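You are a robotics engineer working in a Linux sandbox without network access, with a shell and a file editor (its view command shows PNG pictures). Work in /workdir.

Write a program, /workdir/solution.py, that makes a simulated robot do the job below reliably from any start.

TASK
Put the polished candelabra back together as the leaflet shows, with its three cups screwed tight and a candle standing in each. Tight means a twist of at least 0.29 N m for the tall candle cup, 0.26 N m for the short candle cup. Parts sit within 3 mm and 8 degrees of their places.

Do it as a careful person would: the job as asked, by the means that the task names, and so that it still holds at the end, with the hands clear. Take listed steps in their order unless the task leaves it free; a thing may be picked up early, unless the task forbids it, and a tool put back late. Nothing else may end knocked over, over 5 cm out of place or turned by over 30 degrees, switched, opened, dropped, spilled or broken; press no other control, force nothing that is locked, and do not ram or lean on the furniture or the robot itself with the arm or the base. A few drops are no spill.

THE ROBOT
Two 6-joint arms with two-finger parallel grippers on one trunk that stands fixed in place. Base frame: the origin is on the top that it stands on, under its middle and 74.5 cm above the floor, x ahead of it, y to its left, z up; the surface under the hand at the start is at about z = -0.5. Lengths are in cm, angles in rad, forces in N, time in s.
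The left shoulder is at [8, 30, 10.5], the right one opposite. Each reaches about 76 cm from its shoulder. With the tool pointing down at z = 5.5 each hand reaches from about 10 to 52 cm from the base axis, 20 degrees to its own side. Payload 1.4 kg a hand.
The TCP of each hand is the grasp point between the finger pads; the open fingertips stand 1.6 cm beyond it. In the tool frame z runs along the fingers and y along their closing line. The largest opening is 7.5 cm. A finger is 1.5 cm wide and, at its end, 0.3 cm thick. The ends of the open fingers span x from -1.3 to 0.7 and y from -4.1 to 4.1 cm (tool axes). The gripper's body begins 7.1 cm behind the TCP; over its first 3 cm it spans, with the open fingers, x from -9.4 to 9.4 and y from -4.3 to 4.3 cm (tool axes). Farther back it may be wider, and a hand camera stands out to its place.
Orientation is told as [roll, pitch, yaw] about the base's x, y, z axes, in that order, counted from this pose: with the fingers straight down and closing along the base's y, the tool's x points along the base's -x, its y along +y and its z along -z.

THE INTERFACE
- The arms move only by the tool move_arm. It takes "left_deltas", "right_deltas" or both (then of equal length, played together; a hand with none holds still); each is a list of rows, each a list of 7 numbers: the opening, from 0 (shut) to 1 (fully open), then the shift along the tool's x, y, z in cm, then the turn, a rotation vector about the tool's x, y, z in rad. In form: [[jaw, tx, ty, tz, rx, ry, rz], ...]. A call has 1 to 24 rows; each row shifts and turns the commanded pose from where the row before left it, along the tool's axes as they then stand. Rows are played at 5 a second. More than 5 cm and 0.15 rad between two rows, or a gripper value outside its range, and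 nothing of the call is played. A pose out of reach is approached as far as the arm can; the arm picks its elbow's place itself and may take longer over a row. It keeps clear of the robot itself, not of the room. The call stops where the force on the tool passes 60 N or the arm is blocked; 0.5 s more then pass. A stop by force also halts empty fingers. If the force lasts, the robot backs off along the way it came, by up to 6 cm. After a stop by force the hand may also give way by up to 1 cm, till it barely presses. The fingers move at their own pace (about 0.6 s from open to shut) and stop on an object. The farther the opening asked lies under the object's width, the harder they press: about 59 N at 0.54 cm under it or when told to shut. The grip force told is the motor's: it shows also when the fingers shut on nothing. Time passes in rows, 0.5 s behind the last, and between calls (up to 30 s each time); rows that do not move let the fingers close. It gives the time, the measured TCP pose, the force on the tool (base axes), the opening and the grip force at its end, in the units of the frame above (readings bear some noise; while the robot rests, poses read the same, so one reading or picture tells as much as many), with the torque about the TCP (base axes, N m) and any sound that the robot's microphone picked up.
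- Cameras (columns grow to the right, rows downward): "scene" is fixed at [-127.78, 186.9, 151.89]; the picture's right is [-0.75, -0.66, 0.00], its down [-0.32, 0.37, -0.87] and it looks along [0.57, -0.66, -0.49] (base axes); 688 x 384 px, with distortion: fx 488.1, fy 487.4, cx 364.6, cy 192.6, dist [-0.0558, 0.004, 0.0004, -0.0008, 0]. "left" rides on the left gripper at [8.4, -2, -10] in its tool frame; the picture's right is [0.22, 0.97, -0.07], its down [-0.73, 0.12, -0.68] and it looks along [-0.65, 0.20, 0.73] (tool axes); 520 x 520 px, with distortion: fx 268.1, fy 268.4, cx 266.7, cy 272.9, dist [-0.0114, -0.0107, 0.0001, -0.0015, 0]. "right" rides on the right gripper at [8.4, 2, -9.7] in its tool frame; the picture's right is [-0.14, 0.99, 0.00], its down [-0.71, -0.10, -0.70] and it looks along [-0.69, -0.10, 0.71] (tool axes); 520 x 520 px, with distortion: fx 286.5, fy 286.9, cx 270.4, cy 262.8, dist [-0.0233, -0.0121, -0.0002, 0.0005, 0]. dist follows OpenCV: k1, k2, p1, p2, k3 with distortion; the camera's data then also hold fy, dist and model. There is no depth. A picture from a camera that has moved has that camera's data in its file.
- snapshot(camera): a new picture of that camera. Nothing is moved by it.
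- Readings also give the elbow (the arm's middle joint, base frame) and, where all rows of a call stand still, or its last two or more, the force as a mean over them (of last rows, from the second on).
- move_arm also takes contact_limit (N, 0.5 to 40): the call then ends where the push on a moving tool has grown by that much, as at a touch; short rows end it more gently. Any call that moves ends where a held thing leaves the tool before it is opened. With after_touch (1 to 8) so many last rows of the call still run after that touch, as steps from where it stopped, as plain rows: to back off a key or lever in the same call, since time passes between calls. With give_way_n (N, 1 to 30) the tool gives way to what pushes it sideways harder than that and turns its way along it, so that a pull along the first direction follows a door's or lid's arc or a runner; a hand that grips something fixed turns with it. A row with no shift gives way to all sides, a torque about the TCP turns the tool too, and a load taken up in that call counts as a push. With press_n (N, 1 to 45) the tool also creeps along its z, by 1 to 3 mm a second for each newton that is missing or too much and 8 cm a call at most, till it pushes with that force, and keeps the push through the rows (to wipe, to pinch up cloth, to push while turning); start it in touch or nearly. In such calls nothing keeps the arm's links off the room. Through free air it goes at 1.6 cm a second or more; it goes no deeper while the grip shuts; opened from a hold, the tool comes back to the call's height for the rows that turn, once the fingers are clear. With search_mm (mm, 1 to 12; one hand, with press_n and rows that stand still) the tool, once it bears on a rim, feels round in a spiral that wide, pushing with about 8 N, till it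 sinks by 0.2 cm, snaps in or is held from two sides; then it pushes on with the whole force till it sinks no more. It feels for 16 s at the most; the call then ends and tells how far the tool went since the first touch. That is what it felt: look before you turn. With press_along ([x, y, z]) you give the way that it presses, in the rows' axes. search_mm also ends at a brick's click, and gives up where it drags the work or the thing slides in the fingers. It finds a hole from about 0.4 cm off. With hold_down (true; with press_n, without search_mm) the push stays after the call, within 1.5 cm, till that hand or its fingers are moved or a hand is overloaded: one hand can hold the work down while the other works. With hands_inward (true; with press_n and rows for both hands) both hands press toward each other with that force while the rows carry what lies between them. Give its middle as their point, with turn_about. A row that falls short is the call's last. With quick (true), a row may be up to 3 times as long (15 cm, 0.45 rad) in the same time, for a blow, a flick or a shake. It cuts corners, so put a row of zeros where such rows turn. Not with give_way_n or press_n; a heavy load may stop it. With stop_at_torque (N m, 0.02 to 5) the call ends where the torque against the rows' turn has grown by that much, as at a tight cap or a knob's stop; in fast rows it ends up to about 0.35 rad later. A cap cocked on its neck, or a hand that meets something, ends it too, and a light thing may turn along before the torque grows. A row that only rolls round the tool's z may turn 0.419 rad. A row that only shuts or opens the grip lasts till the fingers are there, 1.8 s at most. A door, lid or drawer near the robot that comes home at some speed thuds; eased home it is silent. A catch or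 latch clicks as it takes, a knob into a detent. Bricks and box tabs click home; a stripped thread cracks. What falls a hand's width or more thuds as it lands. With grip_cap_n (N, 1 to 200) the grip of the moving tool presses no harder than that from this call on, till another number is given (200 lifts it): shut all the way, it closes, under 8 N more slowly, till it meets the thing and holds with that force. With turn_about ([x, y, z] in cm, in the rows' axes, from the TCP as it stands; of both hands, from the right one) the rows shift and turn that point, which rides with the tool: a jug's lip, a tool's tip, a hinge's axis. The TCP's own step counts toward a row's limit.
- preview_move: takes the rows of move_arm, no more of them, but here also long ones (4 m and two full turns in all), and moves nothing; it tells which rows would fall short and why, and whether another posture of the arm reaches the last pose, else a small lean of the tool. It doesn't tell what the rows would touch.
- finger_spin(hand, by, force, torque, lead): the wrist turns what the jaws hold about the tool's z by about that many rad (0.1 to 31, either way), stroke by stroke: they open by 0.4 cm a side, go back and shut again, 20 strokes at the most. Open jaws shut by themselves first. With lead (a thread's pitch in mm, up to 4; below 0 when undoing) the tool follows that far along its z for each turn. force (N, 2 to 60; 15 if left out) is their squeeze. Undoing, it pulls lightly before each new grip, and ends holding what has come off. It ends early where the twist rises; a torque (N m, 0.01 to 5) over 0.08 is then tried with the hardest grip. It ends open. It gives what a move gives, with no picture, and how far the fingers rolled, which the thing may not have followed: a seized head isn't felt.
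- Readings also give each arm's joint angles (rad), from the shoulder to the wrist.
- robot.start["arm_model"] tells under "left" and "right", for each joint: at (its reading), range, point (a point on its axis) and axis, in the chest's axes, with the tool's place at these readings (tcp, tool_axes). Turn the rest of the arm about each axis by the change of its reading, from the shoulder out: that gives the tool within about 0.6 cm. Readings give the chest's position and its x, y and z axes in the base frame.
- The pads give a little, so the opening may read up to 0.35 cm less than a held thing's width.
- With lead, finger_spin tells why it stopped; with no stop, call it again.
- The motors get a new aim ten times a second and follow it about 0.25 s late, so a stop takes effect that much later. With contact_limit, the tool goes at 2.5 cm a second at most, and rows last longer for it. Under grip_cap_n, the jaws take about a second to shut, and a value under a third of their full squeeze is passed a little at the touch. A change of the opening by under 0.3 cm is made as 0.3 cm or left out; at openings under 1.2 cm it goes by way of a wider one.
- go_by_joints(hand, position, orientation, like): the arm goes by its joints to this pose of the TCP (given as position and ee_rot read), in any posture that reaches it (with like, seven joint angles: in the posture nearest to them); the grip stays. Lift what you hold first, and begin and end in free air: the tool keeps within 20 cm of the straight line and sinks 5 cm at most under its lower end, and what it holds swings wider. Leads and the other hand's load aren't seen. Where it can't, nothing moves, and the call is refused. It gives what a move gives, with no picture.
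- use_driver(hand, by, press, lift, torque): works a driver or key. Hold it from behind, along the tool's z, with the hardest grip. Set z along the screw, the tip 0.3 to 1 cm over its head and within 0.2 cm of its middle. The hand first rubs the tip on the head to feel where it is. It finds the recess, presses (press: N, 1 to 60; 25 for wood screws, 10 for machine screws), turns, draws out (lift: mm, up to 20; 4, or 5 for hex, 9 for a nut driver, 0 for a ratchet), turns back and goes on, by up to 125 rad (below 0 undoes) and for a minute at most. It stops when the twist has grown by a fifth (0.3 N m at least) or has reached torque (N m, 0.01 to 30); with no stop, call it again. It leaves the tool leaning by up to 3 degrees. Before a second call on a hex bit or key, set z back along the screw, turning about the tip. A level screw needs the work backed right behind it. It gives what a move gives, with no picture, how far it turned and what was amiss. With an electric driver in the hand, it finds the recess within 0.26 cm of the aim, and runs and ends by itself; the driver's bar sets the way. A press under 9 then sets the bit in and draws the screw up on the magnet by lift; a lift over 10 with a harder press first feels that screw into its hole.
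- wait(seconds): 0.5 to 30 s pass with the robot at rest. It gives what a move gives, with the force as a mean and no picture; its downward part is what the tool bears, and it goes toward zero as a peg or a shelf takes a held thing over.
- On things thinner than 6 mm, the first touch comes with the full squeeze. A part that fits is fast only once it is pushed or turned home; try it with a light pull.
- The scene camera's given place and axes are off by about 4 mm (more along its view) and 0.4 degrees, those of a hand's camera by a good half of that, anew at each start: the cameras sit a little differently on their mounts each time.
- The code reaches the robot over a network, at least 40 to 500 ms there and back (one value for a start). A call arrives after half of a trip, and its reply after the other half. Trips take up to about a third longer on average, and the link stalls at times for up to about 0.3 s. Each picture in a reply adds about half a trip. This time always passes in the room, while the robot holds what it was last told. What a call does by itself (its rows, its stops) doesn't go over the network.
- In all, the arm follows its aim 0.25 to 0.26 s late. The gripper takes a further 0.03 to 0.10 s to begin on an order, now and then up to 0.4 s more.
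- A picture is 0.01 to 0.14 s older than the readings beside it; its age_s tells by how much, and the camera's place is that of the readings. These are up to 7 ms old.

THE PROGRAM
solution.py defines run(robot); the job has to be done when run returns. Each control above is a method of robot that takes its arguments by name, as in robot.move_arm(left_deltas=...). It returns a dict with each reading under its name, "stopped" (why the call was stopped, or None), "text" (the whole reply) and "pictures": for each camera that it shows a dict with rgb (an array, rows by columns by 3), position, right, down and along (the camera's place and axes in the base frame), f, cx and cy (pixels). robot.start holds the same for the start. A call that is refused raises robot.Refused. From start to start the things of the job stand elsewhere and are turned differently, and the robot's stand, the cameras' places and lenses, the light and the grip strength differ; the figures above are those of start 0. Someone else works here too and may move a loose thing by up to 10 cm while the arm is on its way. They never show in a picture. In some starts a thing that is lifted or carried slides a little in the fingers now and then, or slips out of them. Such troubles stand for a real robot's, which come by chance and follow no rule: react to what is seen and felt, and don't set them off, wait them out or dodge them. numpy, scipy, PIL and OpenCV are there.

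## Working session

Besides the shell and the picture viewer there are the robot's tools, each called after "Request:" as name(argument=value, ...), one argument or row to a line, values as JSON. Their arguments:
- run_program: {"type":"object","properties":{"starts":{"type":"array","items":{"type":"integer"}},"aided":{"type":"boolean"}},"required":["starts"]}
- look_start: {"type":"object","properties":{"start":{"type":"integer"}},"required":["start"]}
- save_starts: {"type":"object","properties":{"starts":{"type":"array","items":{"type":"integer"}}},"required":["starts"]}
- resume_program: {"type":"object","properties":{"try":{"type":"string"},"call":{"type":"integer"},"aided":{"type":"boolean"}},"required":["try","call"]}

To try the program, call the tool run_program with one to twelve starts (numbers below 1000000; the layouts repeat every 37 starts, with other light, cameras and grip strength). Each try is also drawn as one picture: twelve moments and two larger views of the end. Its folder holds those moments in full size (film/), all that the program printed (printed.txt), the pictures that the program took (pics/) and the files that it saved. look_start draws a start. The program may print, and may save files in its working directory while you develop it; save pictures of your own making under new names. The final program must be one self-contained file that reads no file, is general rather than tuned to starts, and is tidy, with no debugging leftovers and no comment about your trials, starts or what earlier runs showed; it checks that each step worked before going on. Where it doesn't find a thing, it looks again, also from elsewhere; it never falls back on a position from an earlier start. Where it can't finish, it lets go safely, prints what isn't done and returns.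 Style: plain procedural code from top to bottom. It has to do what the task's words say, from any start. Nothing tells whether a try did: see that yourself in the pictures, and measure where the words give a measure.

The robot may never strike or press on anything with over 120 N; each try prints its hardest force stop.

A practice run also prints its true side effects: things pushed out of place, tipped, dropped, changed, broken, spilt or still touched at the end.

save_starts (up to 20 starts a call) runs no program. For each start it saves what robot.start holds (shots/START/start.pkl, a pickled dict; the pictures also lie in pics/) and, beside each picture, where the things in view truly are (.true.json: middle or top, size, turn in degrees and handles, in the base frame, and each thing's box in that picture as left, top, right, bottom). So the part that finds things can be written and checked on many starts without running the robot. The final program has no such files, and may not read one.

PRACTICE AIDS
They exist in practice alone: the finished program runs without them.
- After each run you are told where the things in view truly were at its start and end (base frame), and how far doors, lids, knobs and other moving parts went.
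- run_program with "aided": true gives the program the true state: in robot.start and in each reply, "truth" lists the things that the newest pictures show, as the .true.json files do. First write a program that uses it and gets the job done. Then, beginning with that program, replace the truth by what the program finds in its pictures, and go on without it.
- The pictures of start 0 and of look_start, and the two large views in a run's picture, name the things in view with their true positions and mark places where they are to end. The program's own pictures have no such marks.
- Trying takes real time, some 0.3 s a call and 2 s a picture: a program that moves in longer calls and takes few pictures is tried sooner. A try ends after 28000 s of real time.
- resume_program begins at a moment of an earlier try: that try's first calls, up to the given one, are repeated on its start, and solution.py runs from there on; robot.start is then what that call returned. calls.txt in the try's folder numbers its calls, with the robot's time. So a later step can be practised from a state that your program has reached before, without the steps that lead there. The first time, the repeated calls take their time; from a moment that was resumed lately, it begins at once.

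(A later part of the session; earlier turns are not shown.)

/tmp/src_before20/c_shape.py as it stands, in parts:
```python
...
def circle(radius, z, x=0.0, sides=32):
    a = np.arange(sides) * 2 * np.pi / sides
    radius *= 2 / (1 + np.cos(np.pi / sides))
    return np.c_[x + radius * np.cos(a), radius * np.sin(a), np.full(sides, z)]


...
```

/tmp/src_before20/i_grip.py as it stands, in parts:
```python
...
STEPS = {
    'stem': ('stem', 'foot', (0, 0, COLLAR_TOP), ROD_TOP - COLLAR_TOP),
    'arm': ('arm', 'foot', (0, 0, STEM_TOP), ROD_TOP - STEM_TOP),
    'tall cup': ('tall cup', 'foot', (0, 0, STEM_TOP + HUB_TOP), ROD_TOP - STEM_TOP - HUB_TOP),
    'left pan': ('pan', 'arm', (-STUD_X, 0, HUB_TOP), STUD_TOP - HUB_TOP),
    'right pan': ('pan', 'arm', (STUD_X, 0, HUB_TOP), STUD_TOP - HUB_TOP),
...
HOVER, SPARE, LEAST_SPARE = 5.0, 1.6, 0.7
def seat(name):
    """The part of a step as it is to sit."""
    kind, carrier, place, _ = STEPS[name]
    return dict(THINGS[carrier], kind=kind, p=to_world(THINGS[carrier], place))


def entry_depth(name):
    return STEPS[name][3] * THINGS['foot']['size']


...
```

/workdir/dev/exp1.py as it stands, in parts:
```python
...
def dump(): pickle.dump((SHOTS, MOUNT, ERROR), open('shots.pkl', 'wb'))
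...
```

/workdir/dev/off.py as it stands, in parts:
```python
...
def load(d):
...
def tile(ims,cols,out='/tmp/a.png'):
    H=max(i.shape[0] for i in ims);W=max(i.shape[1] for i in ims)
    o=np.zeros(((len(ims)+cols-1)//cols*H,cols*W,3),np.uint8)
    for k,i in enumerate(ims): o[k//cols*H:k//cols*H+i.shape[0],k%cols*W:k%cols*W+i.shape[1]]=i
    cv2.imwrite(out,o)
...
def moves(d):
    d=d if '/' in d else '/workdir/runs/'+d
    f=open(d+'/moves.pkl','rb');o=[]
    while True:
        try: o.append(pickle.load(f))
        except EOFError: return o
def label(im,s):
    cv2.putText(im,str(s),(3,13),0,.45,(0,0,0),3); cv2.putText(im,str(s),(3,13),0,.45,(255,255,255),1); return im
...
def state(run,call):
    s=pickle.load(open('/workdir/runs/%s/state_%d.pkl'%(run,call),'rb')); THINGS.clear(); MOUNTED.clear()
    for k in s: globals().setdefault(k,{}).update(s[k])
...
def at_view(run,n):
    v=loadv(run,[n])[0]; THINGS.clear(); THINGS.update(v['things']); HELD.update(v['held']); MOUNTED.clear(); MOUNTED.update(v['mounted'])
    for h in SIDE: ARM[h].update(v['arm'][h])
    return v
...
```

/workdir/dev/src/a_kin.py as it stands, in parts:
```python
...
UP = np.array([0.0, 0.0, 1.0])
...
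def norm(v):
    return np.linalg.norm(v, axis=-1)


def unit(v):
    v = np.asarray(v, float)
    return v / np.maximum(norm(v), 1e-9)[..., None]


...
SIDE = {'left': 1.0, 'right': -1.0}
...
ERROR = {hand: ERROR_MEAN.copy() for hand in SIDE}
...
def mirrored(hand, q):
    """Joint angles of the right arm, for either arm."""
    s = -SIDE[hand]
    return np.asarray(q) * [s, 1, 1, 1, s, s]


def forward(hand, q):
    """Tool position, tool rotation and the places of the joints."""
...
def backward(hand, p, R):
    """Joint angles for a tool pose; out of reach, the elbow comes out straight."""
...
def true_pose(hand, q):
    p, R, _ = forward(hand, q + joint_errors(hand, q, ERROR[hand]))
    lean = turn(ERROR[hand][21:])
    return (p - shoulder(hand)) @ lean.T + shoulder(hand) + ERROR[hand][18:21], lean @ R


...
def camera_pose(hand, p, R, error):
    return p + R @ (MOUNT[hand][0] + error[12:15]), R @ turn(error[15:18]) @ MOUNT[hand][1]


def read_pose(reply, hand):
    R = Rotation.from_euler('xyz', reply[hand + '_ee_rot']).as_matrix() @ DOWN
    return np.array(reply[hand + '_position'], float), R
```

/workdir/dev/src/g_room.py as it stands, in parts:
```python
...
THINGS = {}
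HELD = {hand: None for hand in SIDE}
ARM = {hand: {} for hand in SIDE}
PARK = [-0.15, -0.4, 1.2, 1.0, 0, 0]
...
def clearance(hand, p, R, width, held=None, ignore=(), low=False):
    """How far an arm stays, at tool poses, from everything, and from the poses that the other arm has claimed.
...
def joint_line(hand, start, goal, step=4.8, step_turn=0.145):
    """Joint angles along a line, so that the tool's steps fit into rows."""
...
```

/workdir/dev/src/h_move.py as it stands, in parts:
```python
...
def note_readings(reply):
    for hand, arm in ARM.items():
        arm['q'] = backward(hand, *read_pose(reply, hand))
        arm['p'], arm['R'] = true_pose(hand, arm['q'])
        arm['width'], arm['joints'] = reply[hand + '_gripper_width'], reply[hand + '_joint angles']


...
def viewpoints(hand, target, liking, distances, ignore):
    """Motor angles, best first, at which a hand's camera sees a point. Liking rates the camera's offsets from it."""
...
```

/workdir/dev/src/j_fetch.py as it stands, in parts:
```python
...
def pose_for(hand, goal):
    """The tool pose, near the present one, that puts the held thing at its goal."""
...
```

```bash
cd /workdir/dev; cat > /tmp/w2.py <<'E'
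exec(open('/workdir/dev/off.py').read())
def test(h):
    print('  q',ARM['left']['q'],ARM['right']['q'],ARM['left']['p'],ARM['right']['p'],ARM['left']['claims'] and 1,ARM['right']['claims'] and 1)
    for h in SIDE:
        q=np.vstack([ARM[h]['q'],joint_line(h,ARM[h]['q'],mirrored(h,PARK),1.5,.1)]); print('  ',h,clearance(h,*true_pose(h,q),ARM[h]['width'])[:16])
for r,n in ('021_start11',951),('021_start6',1433):
    state(r,n); print(r); test('left')
def lastview(r,call):
    return max(int(f[-7:-4]) for f in glob.glob('/workdir/runs/%s/v/*.pkl'%r) if pickle.load(open(f,'rb'))['call']<=call)
for r,c,name in ('021_start0',1069,'right candle'),('021_start2',998,'right candle'),('021_start4',502,'right pan'),('021_start6',1265,'middle candle'):
    n=lastview(r,c); at_view(r,n); note_readings([m for m in moves(r) if m[0]<=c][-1][4]); print(r,name,n,[h for h in SIDE if HELD[h]],THINGS['foot']['p'])
    hand='right'; p,R=pose_for(hand,seat(name)); entry=seat(name)['p']+entry_depth(name)*UP
    own=unit((camera_pose(hand,p,R,ERROR[hand])[0]-entry)*[1,1,0]); print('  own',own,ARM[hand]['q'])
    liking=lambda o:-3*np.abs(unit(o)@own)-3*np.abs(unit(o)[:,2]-.25)-.15*norm(o)
    ARM[hand]['claims']=[(p+h*UP,R) for h in (0,HOVER)]
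    G=list(viewpoints('left',entry+.3*UP,liking,(10,26),[STEPS[name][1]])); print('  n',len(G))
    for g in G[:3]+G[10::30][:4]:
        q=joint_line('left',ARM['left']['q'],g,1.5,.1); o=camera_pose('left',*true_pose('left',g),ERROR['left'])[0]-entry
        print('   ',g,o,'%.1f'%liking(o[None])[0],'%.1f'%clearance('left',*true_pose('left',q),7.5).min())
E
OMP_NUM_THREADS=1 python3 /tmp/w2.py
```

```text
021_start11
  q [-0.51 -0.72  2.71 -0.15  0.   -0.02] [ 0.6   0.16  1.53  1.15 -0.76 -1.23] [32.69 14.64 15.46] [30.85 -3.39 17.43] [] []
   left [1.57 0.9  1.56 2.81 4.06 5.35 6.64 7.36 7.75 7.94 8.02 8.1  8.17 8.17 8.04 7.91]
   right [0.62 1.22 1.91 2.61 3.32 4.49 4.51 4.54 4.56 4.58 4.61 4.63 4.66 4.69 4.71 4.74]
021_start6
  q [-1.37 -0.39  2.44  0.01 -0.41  1.13] [0.86 0.22 1.1  1.17 0.02 0.1 ] [23.55 -0.73 16.03] [32.33  0.2  26.45] [] []
   left [ 4.3   3.09  2.04  1.34  0.11 -0.61 -0.96 -1.38 -1.91 -1.69 -1.92 -1.34 -1.7  -1.3  -0.95 -1.  ]
   right [ 0.68 -0.27  0.07  1.51  2.94  4.25  5.04  5.07  5.1   5.13  5.15  5.18  5.21  5.24  5.28  5.31]
021_start0 right candle 157 ['right'] [32.92  3.25  0.45]
  own [-0.85 -0.53  0.  ] [ 0.77 -0.01  1.52  1.03  0.03  0.11]
  n 182
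    [-1.39  0.04  2.4  -0.31 -0.56  1.52] [-5.02 10.36  2.32] -2.2 -3.6
    [-1.5   0.02  2.64 -0.79 -0.78  1.92] [-8.87 12.24  5.3 ] -2.8 -2.9
    [-1.48 -0.1   2.68 -0.83 -0.66  1.85] [-7.93 13.25  5.84] -2.8 -3.3
    [-1.49  0.03  2.53 -0.6  -0.66  1.37] [-8.19 11.91 -0.43] -3.1 -3.4
    [-1.14 -0.58  2.21  0.4  -0.41  0.02] [-15.32  18.95   4.33] -4.3 1.9
    [-0.68 -0.36  1.93  0.92  0.67  1.07] [-4.91 24.41  6.8 ] -4.9 1.7
    [-1.52 -0.14  1.74  0.77 -0.58  0.05] [-20.07  12.96   8.81] -5.3 0.6
021_start2 right candle 143 ['right'] [31.74 11.23  0.5 ]
  own [-0.7  -0.72  0.  ] [ 0.88  0.26  1.12  1.14 -0.06 -0.07]
  n 190
    [-1.38 -0.44  2.44  0.27 -0.54  1.28] [-9.53 12.68  5.2 ] -3.1 -2.6
    [-1.34 -0.3   2.43  0.15 -0.61  1.5 ] [-7.41 10.33  6.04] -3.1 -3.5
    [-1.49 -0.38  2.55 -0.08 -0.96  1.25] [-12.39  13.51   4.87] -3.0 -3.6
    [-1.11 -0.64  2.11  0.72 -0.67  0.02] [-16.95  16.51   6.64] -3.8 2.2
    [-1.38 -0.6   2.69 -0.36 -0.83  0.85] [-12.26  14.04  -0.45] -3.9 -2.4
    [-1.24 -0.81  2.61  0.37 -0.39  1.44] [-8.49 19.16  5.23] -4.4 -0.3
    [-1.61 -0.56  2.6  -0.08 -1.39  0.48] [-18.2   15.11  -0.75] -4.6 -1.8
021_start4 right pan 98 ['right'] [35.11  8.82  0.41]
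  own [-0.46 -0.89  0.  ] [ 0.77  0.3   1.37  0.98 -0.22 -0.48]
  n 255
    [-1.27  0.47  1.9   0.25 -0.92  1.01] [-9.58  4.51  2.76] -1.8 -6.1
    [-1.33  0.36  1.8   0.7  -0.8   0.8 ] [-12.6    5.74   6.94] -3.0 -5.2
    [-1.32  0.04  2.33 -0.16 -0.61  0.96] [-11.35   8.61   1.35] -3.1 -4.9
    [-1.37 -0.3   2.3   0.03 -1.1   0.12] [-19.28   9.75   3.24] -3.6 -2.6
    [-1.36  0.17  2.54 -0.65 -0.82  1.25] [-11.89  10.86  -0.35] -4.0 -4.6
    [-1.26 -0.54  2.38  0.19 -0.41 -0.26] [-24.17   9.07   2.71] -4.7 -0.9
    [-1.66 -0.24  2.74 -0.38 -1.11  1.64] [-19.12  14.84   9.38] -4.7 -2.3
021_start6 middle candle 212 ['right'] [32.44  0.22  1.07]
  own [-0.71 -0.7   0.  ] [ 0.83  0.22  1.12  1.19 -0.08 -0.02]
  n 252
    [-1.38  0.07  2.12  0.34 -0.74  1.35] [-8.02  7.04  4.57] -2.4 -4.4
    [-1.38 -0.12  2.47 -0.2  -0.63  1.74] [-7.13  8.15  3.85] -2.1 -3.5
    [-1.44 -0.08  2.54 -0.28 -0.79  1.82] [-9.12  8.57  3.86] -2.2 -3.5
    [-1.52 -0.1   2.24  0.3  -0.84  1.28] [-12.15   9.51   5.64] -3.1 -4.3
    [-1.52 -0.62  2.42  0.4  -0.49  1.09] [-13.09  16.67   4.02] -3.7 0.9
    [-1.39 -0.36  1.85  0.75 -0.43  0.31] [-18.37  12.84   8.42] -4.4 0.7
    [-0.42 -1.02  2.82 -0.14  0.39 -1.4 ] [-19.02  10.64   6.54] -4.3 2.2
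```

```bash
cd /workdir/dev; X="near|fixed|seat |stroke|tighten|found"; ./lg 021_start1 37 61 "$X" 120; echo; ./lg 021_start8 50 67 "$X" 120; echo;  ./lg 021_start4 37 58 "$X" 140; echo; ./lg 021_start6 60 94 "$X" 120; ./lg 021_start6 94 140 | grep -E "seat stem"
```

```text
38 board [33.4 -.67 .29] 1.0181870988818682 [array([5.79, 29.6 , -.27]), array([5.92, -30.05, -.4])]
38 foot [.03 .03 .01] [-0. -0. -0.] .70 yaw -.0
38 SAVE before stem
39 plan stem right [2.2 -.1 .4 3.5 .6 0.] -.9 refused 0 None
42 pick look stem 16 .91 [-.04 -.07 .02] [-.1 -0. -.4]
45 pick look stem 17 .83 [.13 .01 -.01] [.4 -.1 .9]
47 at grip [.01 -.02 -.05] lag [.04 -.06 -.11] F [.8 1.1 .3] T [.02 .04 -.01] w 5.19 g 0
48 shut [-.06 -.04 -.04] lag [-.03 -.08 -.09] F [-.9 1. -.5] T [.03 .02 0.] w 3.47 g 54
50 held 18 .79 [-.08 -.18 .03] [-6.2 2.7 1.8]
53 watch d 13.0 along -.06 up .47
55 foot [0. -.17 .01] [0. -0. .1] .66 yaw .1
55 held 19 .67 [.09 .06 -.03] [1.6 -5.5 4.5]
58 foot [.01 .01 .02] [0. -0. -0.] .66 yaw .1
58 held 21 .72 [.01 .01 .01] [.1 .1 3.5]
58 line up [.04 -.01 -.03] .3
60 TROUBLE stem the right arm is held back

51 held 18 .83 [.12 -.04 -.01] [-.7 -1.7 .6]
55 watch d 22.9 along .01 up .26
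57 foot [.09 .1 0.] [0. 0. -3.] .61 yaw -2.6
57 held 19 .72 [-.15 .16 .04] [1.7 1.6 1.7]
61 foot [-.11 -.1 .01] [0. 0. -1.4] .59 yaw -4.0
61 held 21 .74 [.01 -.02 -.02] [-.2 -.3 -.3]
61 line up [-.17 -.13 .1] .3
66 TROUBLE stem the left arm is held back

38 board [34.99 9. .3] .9801826571375488 [array([5.8 , 30.3 , -.38]), array([5.71, -29.36, -.38])]
38 foot [.04 .03 .01] [-0. -0. .3] .65 yaw .3
38 SAVE before stem
39 plan stem left [2.2 -.1 .4 3.5 -2.1 0.] -3.8 refused 0 (array([35.82, 31.68, 2.3]), array([.07, .99, -.11]))
41 pick look stem 16 .86 [.02 0. .13] [-.4 -2.1 -.1]
45 pick look stem 17 .89 [.05 .04 .08] [.6 -1.1 -.1]
48 at grip [.06 .03 -.01] lag [.09 -.06 -.07] F [.7 .7 -.6] T [-.02 -.01 -.02] w 5.01 g 0
49 shut [.05 .03 -.02] lag [.08 -.06 -.08] F [.3 .4 .3] T [.02 .02 -.01] w 3.46 g 59
51 held 18 .90 [-.02 .04 .14] [-.9 -.1 .5]
54 held 19 .91 [-0. -.01 -.04] [-1.2 -.3 -.1]
57 SAID stopped in row 1 (left hand): the held thing left the tool
57 TROUBLE stem a move was stopped: stopped in row 1 (left hand): the held thing left the tool

61 foot [.31 -.11 0.] [0. -0. 1.] .45 yaw .9
61 held 19 .58 [-.38 .27 .04] [1.6 2.6 -6.2]
65 foot [-.05 -0. .01] [0. -0. -.5] .44 yaw .4
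65 held 21 .60 [.05 .01 .02] [.3 .1 2.8]
65 line up [-.24 .03 -.11] .6
71 down 8.79 [-.07 -.05 .1] [.5 -.9 -1.2] T [-.01 .02 .02] w 3.63 g 59
72 down 8.49 [-.16 .06 -.01] [.4 .1 -.8] T [.02 -.01 .03] w 3.63 g 58
73 down 8.19 [-.14 .11 -.11] [-.2 -.2 -1.6] T [.01 -.01 0.] w 3.63 g 59
74 down 7.89 [-.16 .08 -.05] [1.1 .5 -.6] T [.04 .04 .03] w 3.63 g 59
75 down 7.59 [-.15 .16 -.13] [1. -.8 -.2] T [.01 .02 0.] w 3.63 g 59
76 down 7.29 [-.16 .15 -.07] [.9 -1. -.4] T [.01 .02 .03] w 3.63 g 59
77 down 6.99 [-.17 .21 -.07] [.1 -.4 -1.5] T [-.01 .04 -.02] w 3.63 g 59
78 down 6.69 [-.18 .23 -.03] [0. .7 -1.1] T [-.01 .02 0.] w 3.63 g 59
79 down 6.39 [-.21 .2 -.09] [.5 -.5 -.5] T [.04 0. .01] w 3.63 g 59
80 down 5.39 [-.19 .23 .05] [-.6 0. -1.] T [.02 -.02 .02] w 3.63 g 59
81 down 4.39 [-.25 .2 -0.] [-.3 -.1 -1.5] T [-.01 -.01 -.01] w 3.63 g 59
82 down 3.39 [-.28 .19 .02] [-1. 1.7 -1.3] T [0. 0. .01] w 3.63 g 59
83 down 2.39 [-.29 .24 -.05] [-1. .8 -.2] T [.02 .01 .02] w 3.63 g 59
84 down 1.39 [-.29 .25 -0.] [-.2 .7 -.4] T [-.01 -.04 0.] w 3.63 g 59
85 down .39 [-.27 .19 .02] [.6 -.1 0.] T [.02 .04 .01] w 3.63 g 59
86 down .09 [-.28 .19 .15] [-3.2 4.4 7.2] T [.09 -.09 0.] w 3.63 g 59
88 foot [.19 -.1 0.] [0. 0. 0.] .40 yaw .4
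88 held 23 .60 [.22 -.17 -.07] [-.8 -1.2 -1.]
88 LOWERED stem height .12 peck [0. 0. 0.]
93 foot [-.08 .09 .01] [0. -0. -.1] .45 yaw .3
93 SEATED stem .44 [-.36 .2 .01] [-.5 .4 -0.] TRUE stem [33.3, .3, 6.7] y8.0 t0 arm [38.2, 18.9, 1.8] y134.0 t0 foot [33
93 TROUBLE stem the stem does not sit right
130 seat stem True .50 [-.12 -0. .25] [.8 .8 -0.]
```

```bash
cd /workdir/dev; cat >> off.py <<'E'
def jl(r,a,b):
    for m in moves(r):
        if a<=m[0]<=b and m[1]=='move_arm':
            h='left' if 'left_deltas' in m[2] else 'right'; q=backward(h,*read_pose(m[4],h)); c=backward(h,*m[3][h])
            print(m[0],h[0],len(m[2][h+'_deltas']),'%.1f'%m[4]['clock'],np.array(m[4][h+'_position']),'q-aim',np.degrees(q-c),np.array(m[4][h+'_ft_force']),m[4][h+'_gripper_width'])
E
cat > /tmp/s1.py <<'E'
exec(open('/workdir/dev/off.py').read())
jl('021_start1',56,61); jl('021_start8',59,67); jl('021_start6',63,74); jl('021_start1',1190,1198); jl('021_start8',908,915); jl('021_start4',54,58)
E
OMP_NUM_THREADS=1 python3 /tmp/s1.py | sed 's/  */ /g'
```

```text
56 r 2 139.8 [33.77 -0.72 15.09] q-aim [-1.61 4.2 -3.98 5.04 -3.47 0.2 ] [-0.5 -1.9 -2.3] 3.47
59 r 1 141.7 [33.72 -0.78 14.99] q-aim [ 0.11 0.34 -0.07 0.42 0.09 0.19] [ 0.1 1.5 -0.8] 3.47
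60 r 1 142.6 [33.69 -0.92 14.77] q-aim [0.06 0.17 0.2 0.42 0.33 0.31] [ 0.7 1.7 -0.7] 3.47
61 r 6 144.6 [33.54 -1.09 19.64] q-aim [ 0.02 1.56 -12.76 12.81 0.14 0.43] [ 0.5 -1. -2.3] 3.47
59 l 1 129.2 [36.75 -3.8 14.58] q-aim [ 0.02 0.24 -0.42 0.42 -0.13 0.14] [-0.8 0.9 -2.3] 3.56
62 l 1 130.6 [36.69 -3.94 14.68] q-aim [-0.04 0.29 -0.13 0.65 -0.13 0.1 ] [-0.9 0.2 -1.4] 3.56
63 l 1 131.4 [36.66 -3.91 14.79] q-aim [0.21 0.11 0.14 0.43 0.06 0.16] [-1.7 1.6 -1.6] 3.56
64 l 1 132.2 [36.61 -3.94 14.78] q-aim [0.21 0.1 0.22 0.22 0.15 0.5 ] [ 0.5 0.7 -1.6] 3.56
65 l 1 133.0 [36.53 -3.95 14.71] q-aim [ 0.1 0.14 0.1 0.36 -0.15 0.4 ] [ 0. 1.1 -1.5] 3.56
66 l 1 133.8 [36.39 -3.84 14.38] q-aim [0.18 0.15 0.5 0.36 0.07 0.29] [ 0.9 -0.6 -0.7] 3.56
67 l 6 135.7 [36.41 -3.54 19.2 ] q-aim [ 0.39 1.86 -13.12 12.57 0.04 0.4 ] [-1.6 0.1 -1.8] 3.56
63 l 1 151.1 [33.14 -1.09 16.23] q-aim [-0.01 0.02 -0.13 0.32 -0.21 -0.07] [-1.3 0.3 -2.5] 3.63
66 l 1 154.3 [32.94 -0.97 16.01] q-aim [-0.19 -0.53 1.35 0.23 -0.24 -0.32] [ 1.2 -0.6 -1.7] 3.63
67 l 1 155.3 [32.89 -0.99 16.12] q-aim [-0.11 0.11 0.17 0.86 -0.16 0.07] [ 0.9 -0.8 -0.2] 3.63
68 l 1 156.3 [32.98 -0.99 16.12] q-aim [ 0.11 0.04 0.55 0.38 -0.06 0.19] [ 0.7 -1.3 -1.4] 3.63
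69 l 1 157.3 [32.99 -1.05 16.25] q-aim [ 0.09 0.08 0.26 0.62 -0.09 0.37] [-1.3 -0.6 -2.1] 3.63
70 l 1 158.3 [32.94 -1.18 16.26] q-aim [ 0.05 0.16 0.23 0.47 -0.16 -0. ] [-1.2 0.7 -2.1] 3.63
71 l 1 159.3 [32.82 -1.11 16.05] q-aim [ 0.07 -0.07 0.79 0.09 -0.09 0.25] [ 0.5 -0.9 -1.2] 3.63
72 l 1 160.3 [32.73 -1.01 15.63] q-aim [ 0.07 0.02 0.92 0.06 -0.05 -0.01] [ 0.4 0.1 -0.8] 3.63
73 l 1 161.3 [32.74 -0.96 15.23] q-aim [ 0.06 -0.05 1.07 -0.03 -0.11 -0.19] [-0.2 -0.2 -1.6] 3.63
74 l 1 162.3 [32.72 -1. 14.99] q-aim [-0. -0.01 0.9 0.11 -0.15 -0.24] [ 1.1 0.5 -0.6] 3.63
1190 r 8 1661.2 [ 45.44 -18.86 12.22] q-aim [ 10.64 16.86 23.88 -22.16 4.73 0.01] [0. 0.2 0.4] 3.59
1192 r 1 1662.5 [ 45.41 -18.8 12.16] q-aim [ 0.32 0.51 -0.88 0.51 0.13 0.07] [-1.3 0.2 0.6] 3.59
1193 r 6 1664.6 [ 45.29 -18.72 7.1 ] q-aim [ 0.28 2.94 8.59 -11.33 0.03 0.1 ] [ 0.5 0. -0.1] 3.59
1194 r 1 1665.6 [ 45.3 -18.81 7.07] q-aim [ 0.03 0.24 -0.55 0.54 -0.13 -0.09] [-0.2 -0.2 0.5] 3.59
1195 r 1 1666.5 [ 45.16 -18.81 6.82] q-aim [ 0.33 0.16 0.04 -0.07 0.15 0.23] [1.8 0.2 0.4] 3.59
1196 r 1 1667.5 [ 45.22 -18.86 6.86] q-aim [ 0.27 0.38 -0.5 0.38 0.08 0.18] [-1. 0.1 0.3] 3.59
1197 r 1 1668.5 [ 45.56 -18.86 7.32] q-aim [ 0.25 0.46 -1.1 0.48 0.11 0.27] [-1.5 -0.1 -0.2] 3.59
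1198 r 6 1670.5 [ 45.7 -18.67 12.25] q-aim [ 0.51 -1.72 -9.85 11.21 0.24 0.46] [ 0. 0.2 -1.4] 3.59
910 l 1 1192.5 [ 37.07 -12.27 15.83] q-aim [ 0.65 0.76 -1.84 1.6 1.94 -0.06] [-0.6 1.7 -1.7] 2.88
911 l 1 1193.4 [ 36.99 -12.19 15.61] q-aim [-0.11 0.05 0.24 0.22 -0.2 -0.04] [ 0.1 -2. -0.1] 2.88
912 l 1 1194.2 [ 37.05 -12.21 15.56] q-aim [ 0.04 0.09 -0.13 0.1 0.17 0.07] [-0.2 2.1 -1.9] 2.88
913 l 1 1195.0 [ 37.05 -12.23 15.62] q-aim [-0.05 0.29 -0.63 0.5 -0.06 -0.25] [-1.4 1.3 -0.5] 2.88
914 l 1 1195.8 [ 36.89 -12.03 15.17] q-aim [-0.03 -0.48 1.61 -0.79 0.21 0.08] [ 0.4 -2.1 -0.6] 2.88
915 l 5 1197.4 [ 36.85 -11.87 19.6 ] q-aim [ 0.09 5.31 -19.23 14.32 0.45 0.01] [-1.1 2.2 -2.2] 2.88
55 l 3 131.9 [36.22 33.47 4.18] q-aim [-0.32 2.65 4.16 -6.59 0.01 -0.75] [ 0.3 0.2 -0.7] 3.46
56 l 1 132.9 [36.24 33.63 4.24] q-aim [-0.12 0.08 0.34 -0.27 -0.3 0.12] [ 1.3 -0.5 1.1] 3.52
57 l 1 133.5 [36.29 34.15 4.89] q-aim [ 0.1 -0.23 0.12 0.45 -1.57 0.12] [-0.4 -0.4 2.4] 0.0
58 l 1 134.4 [36.33 34.29 5.12] q-aim [-0.03 -0.21 0.04 0.07 -0.72 0.02] [-1.1 0.4 0.7] 0.0
```

```bash
cd /workdir/dev; cat >> off.py <<'E'
def steps_of(r):
    M=moves(r); o=[]
    for a,m,n in zip(M,M[1:],M[2:]):
        if m[1]!='move_arm' or m[4]['stopped']: continue
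        h='left' if 'left_deltas' in m[2] else 'right'
        o.append(dict(n=m[0],h=h,rows=len(m[2][h+'_deltas']),q0=backward(h,*read_pose(a[4],h)),q=backward(h,*read_pose(m[4],h)),a0=backward(h,*m[3][h]),a=backward(h,*n[3][h]),F=np.array(m[4][h+'_ft_force']),open=m[2][h+'_deltas'][0][0],dt=m[4]['clock']-a[4]['clock']))
    return o
E
cat > /tmp/s2.py <<'E'
exec(open('/workdir/dev/off.py').read())
ims=[]
S={r:steps_of('021_start%d'%r) for r in (1,8,3)}
pickle.dump(S,open('/tmp/S.pkl','wb'))
for r in S:
  for j in range(5):
    im=np.full((240,240,3),255,np.uint8); cv2.line(im,(0,120),(240,120),(200,200,200)); cv2.line(im,(120,0),(120,240),(200,200,200)); cv2.line(im,(0,240),(240,0),(200,200,200))
    for s in S[r]:
        if s['rows']==1 and norm(s['F'])<4:
            x,y=np.degrees([(s['a']-s['q0'])[j],(s['q']-s['q0'])[j]])*60
            cv2.circle(im,(int(120+x),int(120-y)),1,(255,0,0) if s['h']=='left' else (0,0,255),-1)
    ims.append(label(im,'%d J%d +-2deg'%(r,j+1)))
tile(ims,5)
E
OMP_NUM_THREADS=1 python3 /tmp/s2.py
```

```text
(no output)
```

View /tmp/a.png

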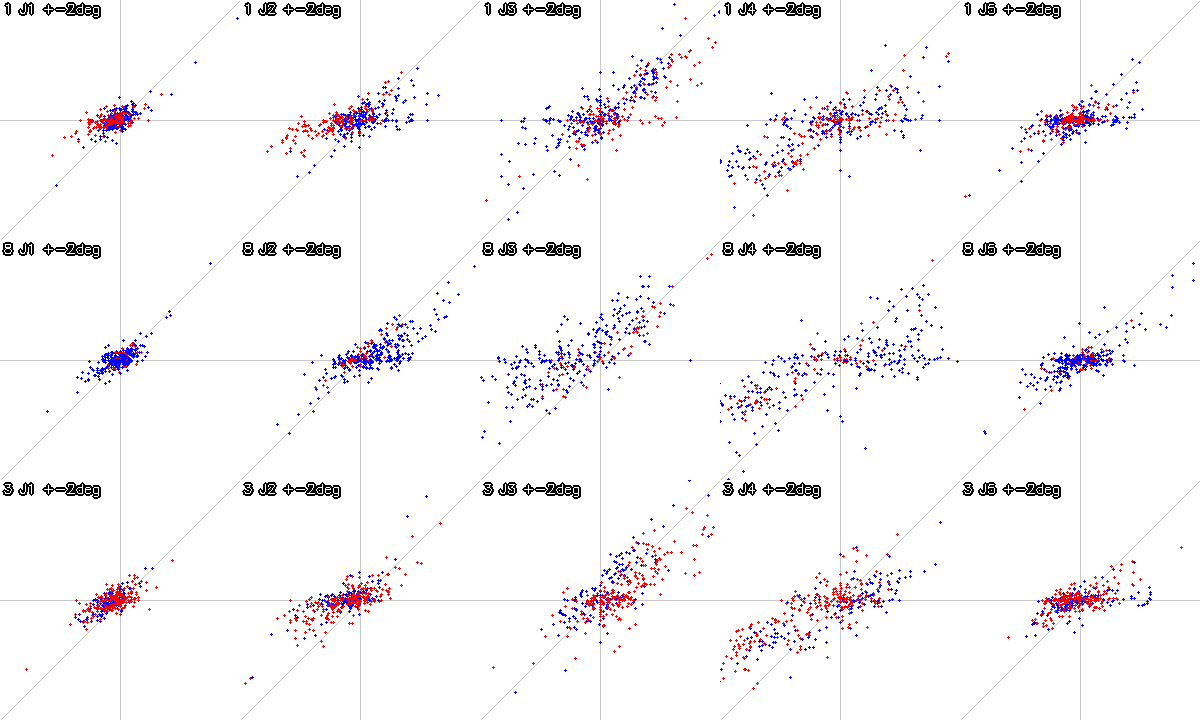

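```bash
cd /workdir/dev; cat > /tmp/s3.py <<'E'
exec(open('/workdir/dev/off.py').read())
S=pickle.load(open('/tmp/S.pkl','rb'))
for r,a,b in (1,59,60),(8,62,66),(1,1193,1197),(8,910,914):
    for s in S[r]:
        if a<=s['n']<=b: f=lambda q:forward(s['h'],q)[0]; print(s['n'],'daim',np.degrees(s['a']-s['a0'])[:5],'dq',np.degrees(s['q']-s['q0'])[:5],'res',np.degrees(s['q']-s['a'])[:5],f(s['a'])-f(s['a0']),f(s['q'])-f(s['q0']))
for r in S:
    X=[s for s in S[r] if s['rows']==1 and norm(s['F'])<3.5]
    da=np.array([forward(s['h'],s['a'])[0]-forward(s['h'],s['a0'])[0] for s in X]); dp=np.array([forward(s['h'],s['q'])[0]-forward(s['h'],s['q0'])[0] for s in X])
    for lo,hi in (0,1e-4),(1e-4,.07),(.07,.15),(.15,.28),(.28,.4):
        m=(norm(da)>=lo)&(norm(da)<hi); print(r,lo,hi,m.sum(),'dp',np.sqrt((dp[m]**2).mean(0)),'dp-da',np.sqrt(((dp-da)[m]**2).mean(0)),'gain',(dp*da)[m].sum(0)/((da*da)[m].sum(0)+1e-6))
E
OMP_NUM_THREADS=1 python3 /tmp/s3.py | sed 's/  */ /g; s/\b0\./\./g'
```

```text
59 daim [ .12 .04 .34 -.27 .23] dq [-.08 .08 .01 .21 -.21] res [-.01 .29 -.4 .69 -.14] [-.03 .01 -.18] [-.05 -.06 -.1 ]
60 daim [ .01 -.23 .32 -.56 .12] dq [ .07 -.12 .6 -.28 .47] res [ .06 .41 -.12 .97 .21] [.07 .04 .06] [-.03 -.14 -.22]
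62 daim [-.19 .26 -.68 .72 -.03] dq [-.14 -.04 -.09 -.09 .1 ] res [ .14 .03 .56 -.07 -.1 ] [-.13 -.09 .09] [-.06 -.14 .1 ]
63 daim [-.05 .05 -.14 .31 -.01] dq [ .07 .08 -.41 .5 .16] res [.26 .06 .29 .12 .07] [-.09 .01 -. ] [-.03 .03 .11]
64 daim [-.1 -.02 .19 -.09 -.14] dq [-.05 .04 -.06 .1 .08] res [.32 .12 .04 .31 .29] [-.07 -.01 -.09] [-.05 -.03 -.01]
65 daim [-.07 -.05 .24 -.17 -.2 ] dq [-.21 .02 .06 .06 -.43] res [ .17 .19 -.14 .53 .05] [-.03 .01 -.08] [-.08 -.01 -.07]
66 daim [ .1 -.07 .19 -.21 .15] dq [ .01 -.04 .64 -.17 .02] res [ .07 .22 .31 .57 -.08] [ .04 .02 -.02] [-.14 .11 -.33]
1193 daim [ .1 2.72 9.16 -11.87 .06] dq [ .18 2.45 9.06 -11.39 .1 ] res [ .19 .22 -.57 .53 -.03] [ . .06 -5.19] [-.12 .08 -5.06]
1194 daim [-.15 -.18 .45 -.43 .02] dq [-.16 .02 .02 .01 -.1 ] res [ .18 .42 -1. .97 -.15] [-.03 -.13 -.07] [ .01 -.09 -.03]
1195 daim [-.03 -.2 .44 -.43 .11] dq [ .15 -.26 1.04 -1.04 .31] res [ .36 .36 -.4 .36 .05] [-.04 -.06 -.05] [-.14 -. -.25]
1196 daim [-.14 .01 -.39 .4 -.14] dq [-.08 .03 -.1 .02 .03] res [ .42 .37 -.11 -.02 .22] [ .07 -.06 .15] [ .06 -.05 .04]
1197 daim [-.08 -.01 -.31 .38 -.16] dq [-.17 .09 -1. .5 -.1 ] res [ .33 .46 -.79 .09 .28] [ .02 -.02 .12] [ .34 -. .46]
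910 daim [ .72 1.3 -2.85 2.47 2.08] dq [ .71 1.1 -2.58 2.09 2.04] res [-.07 -.54 1.01 -.87 -.14] [ .12 -.01 -.12] [ .15 -.05 -.04]
911 daim [ .03 .22 -.12 .42 .11] dq [-.04 .59 -.77 1.09 -.06] res [-.14 -.17 .36 -.2 -.3 ] [-.04 .08 -.2 ] [-.08 .08 -.22]
912 daim [ .06 -.25 .49 -.45 .15] dq [ .18 .26 -.49 .3 .48] res [-.02 .33 -.62 .55 .02] [ .02 .02 -.02] [ .06 -.02 -.05]
913 daim [-.09 -.45 .88 -.69 -.23] dq [-.03 -.04 -.01 -.05 -.08] res [ .04 .75 -1.51 1.2 .17] [-.03 .03 .02] [ . -.02 .06]
914 daim [-.06 -.42 .89 -.66 -.16] dq [-.07 -1.22 3.12 -1.98 .04] res [ .03 -.06 .72 -.13 .37] [-.03 .05 -.03] [-.16 .2 -.45]
1 0 .0001 100 dp [.06 .06 .06] dp-da [.06 .06 .06] gain [-. -. .]
1 .0001 .07 23 dp [.05 .06 .05] dp-da [.04 .05 .05] gain [.61 .86 .51]
1 .07 .15 84 dp [.09 .07 .11] dp-da [.07 .07 .1 ] gain [.89 .65 .79]
1 .15 .28 74 dp [.11 .11 .16] dp-da [.08 .07 .1 ] gain [.87 .87 .89]
1 .28 .4 93 dp [.07 .08 .29] dp-da [.05 .06 .11] gain [.82 .95 .91]
8 0 .0001 76 dp [.1 .1 .06] dp-da [.1 .1 .06] gain [-. -. .]
8 .0001 .07 24 dp [.09 .07 .17] dp-da [.08 .06 .16] gain [1.57 1.33 2.25]
8 .07 .15 64 dp [.08 .06 .11] dp-da [.06 .05 .09] gain [.89 .92 .96]
8 .15 .28 75 dp [.12 .1 .17] dp-da [.07 .06 .11] gain [.91 .83 .93]
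8 .28 .4 81 dp [.1 .08 .28] dp-da [.07 .06 .11] gain [.85 .72 .9 ]
3 0 .0001 104 dp [.06 .06 .05] dp-da [.06 .06 .05] gain [-. -. .]
3 .0001 .07 19 dp [.07 .06 .07] dp-da [.06 .05 .06] gain [1.25 1.16 .89]
3 .07 .15 76 dp [.08 .1 .11] dp-da [.06 .07 .07] gain [.86 1.19 1.21]
3 .15 .28 61 dp [.14 .1 .15] dp-da [.08 .07 .11] gain [1.04 .77 .79]
3 .28 .4 95 dp [.08 .07 .28] dp-da [.06 .05 .09] gain [.69 1.01 .9 ]
```

```bash
cd /workdir/dev; for s in 0 1 2 3 4 5 6 7 8 9 10 11; do echo -n "$s: "; grep -h LOWERED ../runs/021_start$s/log.txt | sed 's/.*LOWERED //; s/ peck.*//; s/ height / /; s/left /l/; s/right /r/; s/middle /m/; s/tall /t/; s/candle/can/; s/0\././' | tr '\n' ','; echo; done; grep -h "tighten" ../runs/021_start3/log.txt | sed 's/ [0-9]*s c[0-9]*\]//; s/  */ /g; s/\b0\././g; s/ T \[[^]]*\]//' | cut -c1-130 | head -50
```

```text
0: stem -.20,arm -.01,tcup .34,lpan .01,rpan -.04,lcup .25,rcup .48,lcan -.02,mcan .17,rcan -.11,
1: stem -.15,arm 1.07,arm .14,tcup .25,lpan .03,rpan .00,lcup .38,rcup .21,lcan -.05,mcan .04,rcan .21,
2: stem -.13,arm .03,tcup .34,lpan .06,rpan .00,lcup .25,rcup .29,lcan -.09,mcan -.14,rcan -.13,
3: stem -.15,arm .13,tcup .39,lpan -.01,rpan .04,lcup .36,rcup .99,rcup .24,lcan -.07,mcan .04,rcan .33,
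4: stem 5.53,stem -.06,arm .08,tcup .30,lpan .05,rpan -.05,
5: stem -.13,arm .12,tcup .40,lpan .02,rpan .04,lcup .33,rcup .34,
6: stem .12,arm .13,tcup .30,lpan .02,rpan .00,lcup .26,rcup 1.11,rcup 1.04,rcup .34,lcan -.02,mcan -.14,rcan -.05,
7: stem -.12,arm 1.00,arm -.01,tcup .31,lpan -.02,rpan -.06,lcup .25,
8: stem -.26,arm 1.07,arm 1.02,arm .63,arm .15,tcup .29,lpan .05,rpan .04,lcup .44,rcup 1.00,
9: stem -.20,arm 1.17,arm 2.40,arm 2.39,arm 2.36,arm 1.19,arm 2.34,arm 2.35,arm 2.33,arm 2.32,arm .16,tcup .23,lpan .08,rpan .07,lcup .41,rcup .35,
10: stem .29,arm -.05,tcup .47,lpan .09,rpan -.03,lcup 1.18,lcup 1.23,lcup 1.38,lcup 1.43,lcup 1.18,lcup 1.23,lcup 1.08,lcup 1.44,lcup 1.18,lcup 1.14,lcup .35,lcup 1.32,lcup 1.49,lcup 1.40,lcup 1.33,lcup 1.38,lcup 1.36,lcup 1.34,lcup 1.48,lcup .18,
11: stem -.03,arm .22,tcup .23,lpan -.05,rpan .05,lcup .33,rcup .31,lcan -.22,mcan .19,rcan .57,rcan .50,rcan .54,rcan .51,rcan .86,rcan .76,rcan .55,rcan .45,rcan .28,
[354 tighten .70 .67 felt .45 [-.09 .46 .29] F [-.3 -4.3 1.8] w 3.00 g 52 | helper [ .14 .05 -.17] F [ 2.1 2. -.4]
[355 tighten .74 .70 felt .38 [-.07 .45 .31] F [ 2.2 -.9 2.8] w 3.00 g 52 | helper [ .14 .05 -.17] F [ 2.3 -.2 -.3]
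[356 tighten .77 .73 felt .31 [-.06 .45 .32] F [ .4 -2.2 1.3] w 3.00 g 52 | helper [ .14 .05 -.17] F [ .4 -1.3 1. ]
[357 tighten .80 .76 felt .48 [-.05 .43 .34] F [ 2.4 -.8 2.5] w 3.00 g 52 | helper [ .14 .05 -.17] F [1.4 1.3 .9]
[358 tighten .83 .79 felt .43 [-.04 .42 .32] F [ 2.2 -.8 1.4] w 3.00 g 52 | helper [ .14 .05 -.17] F [ 3.3 -.2 -.1]
[359 tighten .86 .81 felt .64 [-.04 .42 .32] F [ 2.7 -.9 2.7] w 3.00 g 52 | helper [ .14 .05 -.17] F [ 1.4 .3 -1.5]
[360 tighten .89 .85 felt .56 [-.04 .42 .33] F [ 2.1 -1.2 3.7] w 3.00 g 52 | helper [ .14 .05 -.17] F [ 2.8 .8 -.8]
[369 tighten .03 .01 felt .25 [-.13 .29 .19] F [ 1.8 -.5 5. ] w 2.91 g 52 | helper [ .13 .02 -.17] F [ 1.4 .8 -.1]
[370 tighten .06 .03 felt .28 [-.09 .26 .19] F [ 1.5 -1.1 2.4] w 2.91 g 52 | helper [ .13 .01 -.17] F [ 1.8 .5 -1.3]
[371 tighten .09 .05 felt .65 [-.08 .27 .19] F [3.5 1. 2.8] w 2.91 g 52 | helper [ .13 .01 -.17] F [ 1.5 -.2 -.7]
[372 tighten .12 .08 felt .40 [-.11 .31 .19] F [ 1.2 -2. 2.4] w 2.91 g 52 | helper [ .13 .02 -.17] F [2.5 .2 .3]
[373 tighten .15 .11 felt .36 [-.09 .3 .19] F [ .5 -1.2 1.9] w 2.91 g 52 | helper [ .13 .01 -.17] F [3.7 .9 .2]
[374 tighten .18 .14 felt .32 [-.12 .28 .22] F [ 1.3 -.7 1.6] w 2.91 g 52 | helper [ .13 .01 -.17] F [2.4 2. .4]
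[375 tighten .21 .16 felt .41 [-.09 .27 .22] F [ .7 -.5 1.3] w 2.91 g 52 | helper [ .13 .01 -.17] F [ 3.2 .2 -.3]
[376 tighten .24 .19 felt .56 [-.1 .28 .21] F [-.5 -1.6 .1] w 2.91 g 52 | helper [ .13 .01 -.17] F [ 4.1 1. -.2]
[377 tighten .27 .22 felt .60 [-.07 .27 .21] F [ 2.4 -.7 .5] w 2.91 g 52 | helper [ .13 .01 -.17] F [ 3.5 .2 -.5]
[642 tighten .39 .36 felt .27 [.3 .23 .15] F [-.4 -2. 4.1] w 2.94 g 52 | helper [-.13 .1 .16] F [ .6 .1 -.1]
[643 tighten .52 .49 felt .39 [.55 .21 .12] F [-1.8 -.8 2.7] w 2.94 g 52 | helper [-.3 .13 .21] F [-2.2 .5 .7]
[644 tighten .59 .54 felt .45 [.57 .16 .11] F [ .6 -1.7 .4] w 2.94 g 52 | helper [-.34 .15 .23] F [-2.1 .3 .6]
[645 tighten .63 .58 felt .63 [.61 .2 .16] F [ 3.1 -4.1 -1.5] w 2.94 g 52 | helper [-.37 .16 .21] F [-2. 2.5 -.8]
[646 tighten .66 .61 felt .46 [.67 .18 .13] F [ 2.1 -2.2 .1] w 2.94 g 52 | helper [-.45 .2 .28] F [-1.5 .2 -.4]
[647 tighten .69 .64 felt .46 [.68 .16 .14] F [ 1.9 -3.1 -1.7] w 2.94 g 52 | helper [-.49 .22 .3 ] F [-1.4 . -.6]
[648 tighten .72 .67 felt .43 [.71 .13 .15] F [ 1.9 -1.3 -.2] w 2.94 g 52 | helper [-.55 .25 .33] F [-1.5 .3 -1.9]
[649 tighten .75 .69 felt .59 [.74 .2 .14] F [ 1.5 -1.4 -1.3] w 2.97 g 52 | helper [-.58 .26 .34] F [-2.8 1.2 .4]
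[650 tighten .78 .72 felt .59 [.78 .18 .13] F [ 2.3 -2.5 .2] w 2.97 g 52 | helper [-.62 .29 .37] F [-2.5 1.7 -.6]
[659 tighten .03 .01 felt .27 [.27 .03 .08] F [-1. -2.1 4.9] w 2.94 g 52 | helper [-.71 .27 .35] F [-2. 1.6 -.4]
[660 tighten .06 .03 felt .57 [.41 .09 .1 ] F [-.3 -4.3 2.2] w 2.94 g 52 | helper [-.82 .3 .4 ] F [-3.3 2.2 -.6]
[661 tighten .09 .06 felt .84 [.46 .12 .15] F [ .7 -5. 1.8] w 2.94 g 52 | helper [-.94 .36 .46] F [-3.9 3. -.7]
[872 tighten .16 .15 felt .27 [-.04 .05 .15] F [ 2. -.3 3.6] w 2.91 g 52 | helper [-.07 -.01 -.09] F [ 2.8 1.6 -.6]
[873 tighten .30 .27 felt .43 [-.05 .13 .1 ] F [ 1.5 -1.4 2.5] w 2.91 g 52 | helper [-.07 -.01 -.09] F [2.5 1.4 .2]
[874 tighten .35 .31 felt .35 [-.01 .12 .09] F [ .2 -2.2 2.3] w 2.91 g 52 | helper [-.07 -.01 -.09] F [3.6 .5 .3]
[875 tighten .40 .36 felt .77 [-.06 .14 .12] F [ 2.9 -4.1 3.1] w 2.91 g 52 | helper [-.07 -.01 -.09] F [ 1.6 2.4 -.2]
[876 tighten .43 .38 felt .53 [-.05 .13 .11] F [ 1.4 -1.7 2.7] w 2.91 g 52 | helper [-.07 -.01 -.09] F [ 2.3 1.2 -.8]
[884 tighten .03 .01 felt .28 [-.01 .02 .13] F [ 2.8 -.1 5.7] w 2.97 g 52 | helper [-.08 -.02 -.09] F [2.1 1.1 .2]
[885 tighten .06 .03 felt .57 [-.05 .09 .15] F [ 1.2 -.1 3.1] w 2.97 g 52 | helper [-.09 -.02 -.08] F [ 3. 1.1 -.2]
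[886 tighten .09 .06 felt .62 [-.12 .16 .15] F [ 2.7 -2.9 2.5] w 2.97 g 51 | helper [-.08 -.02 -.08] F [2.4 1.4 .1]
```

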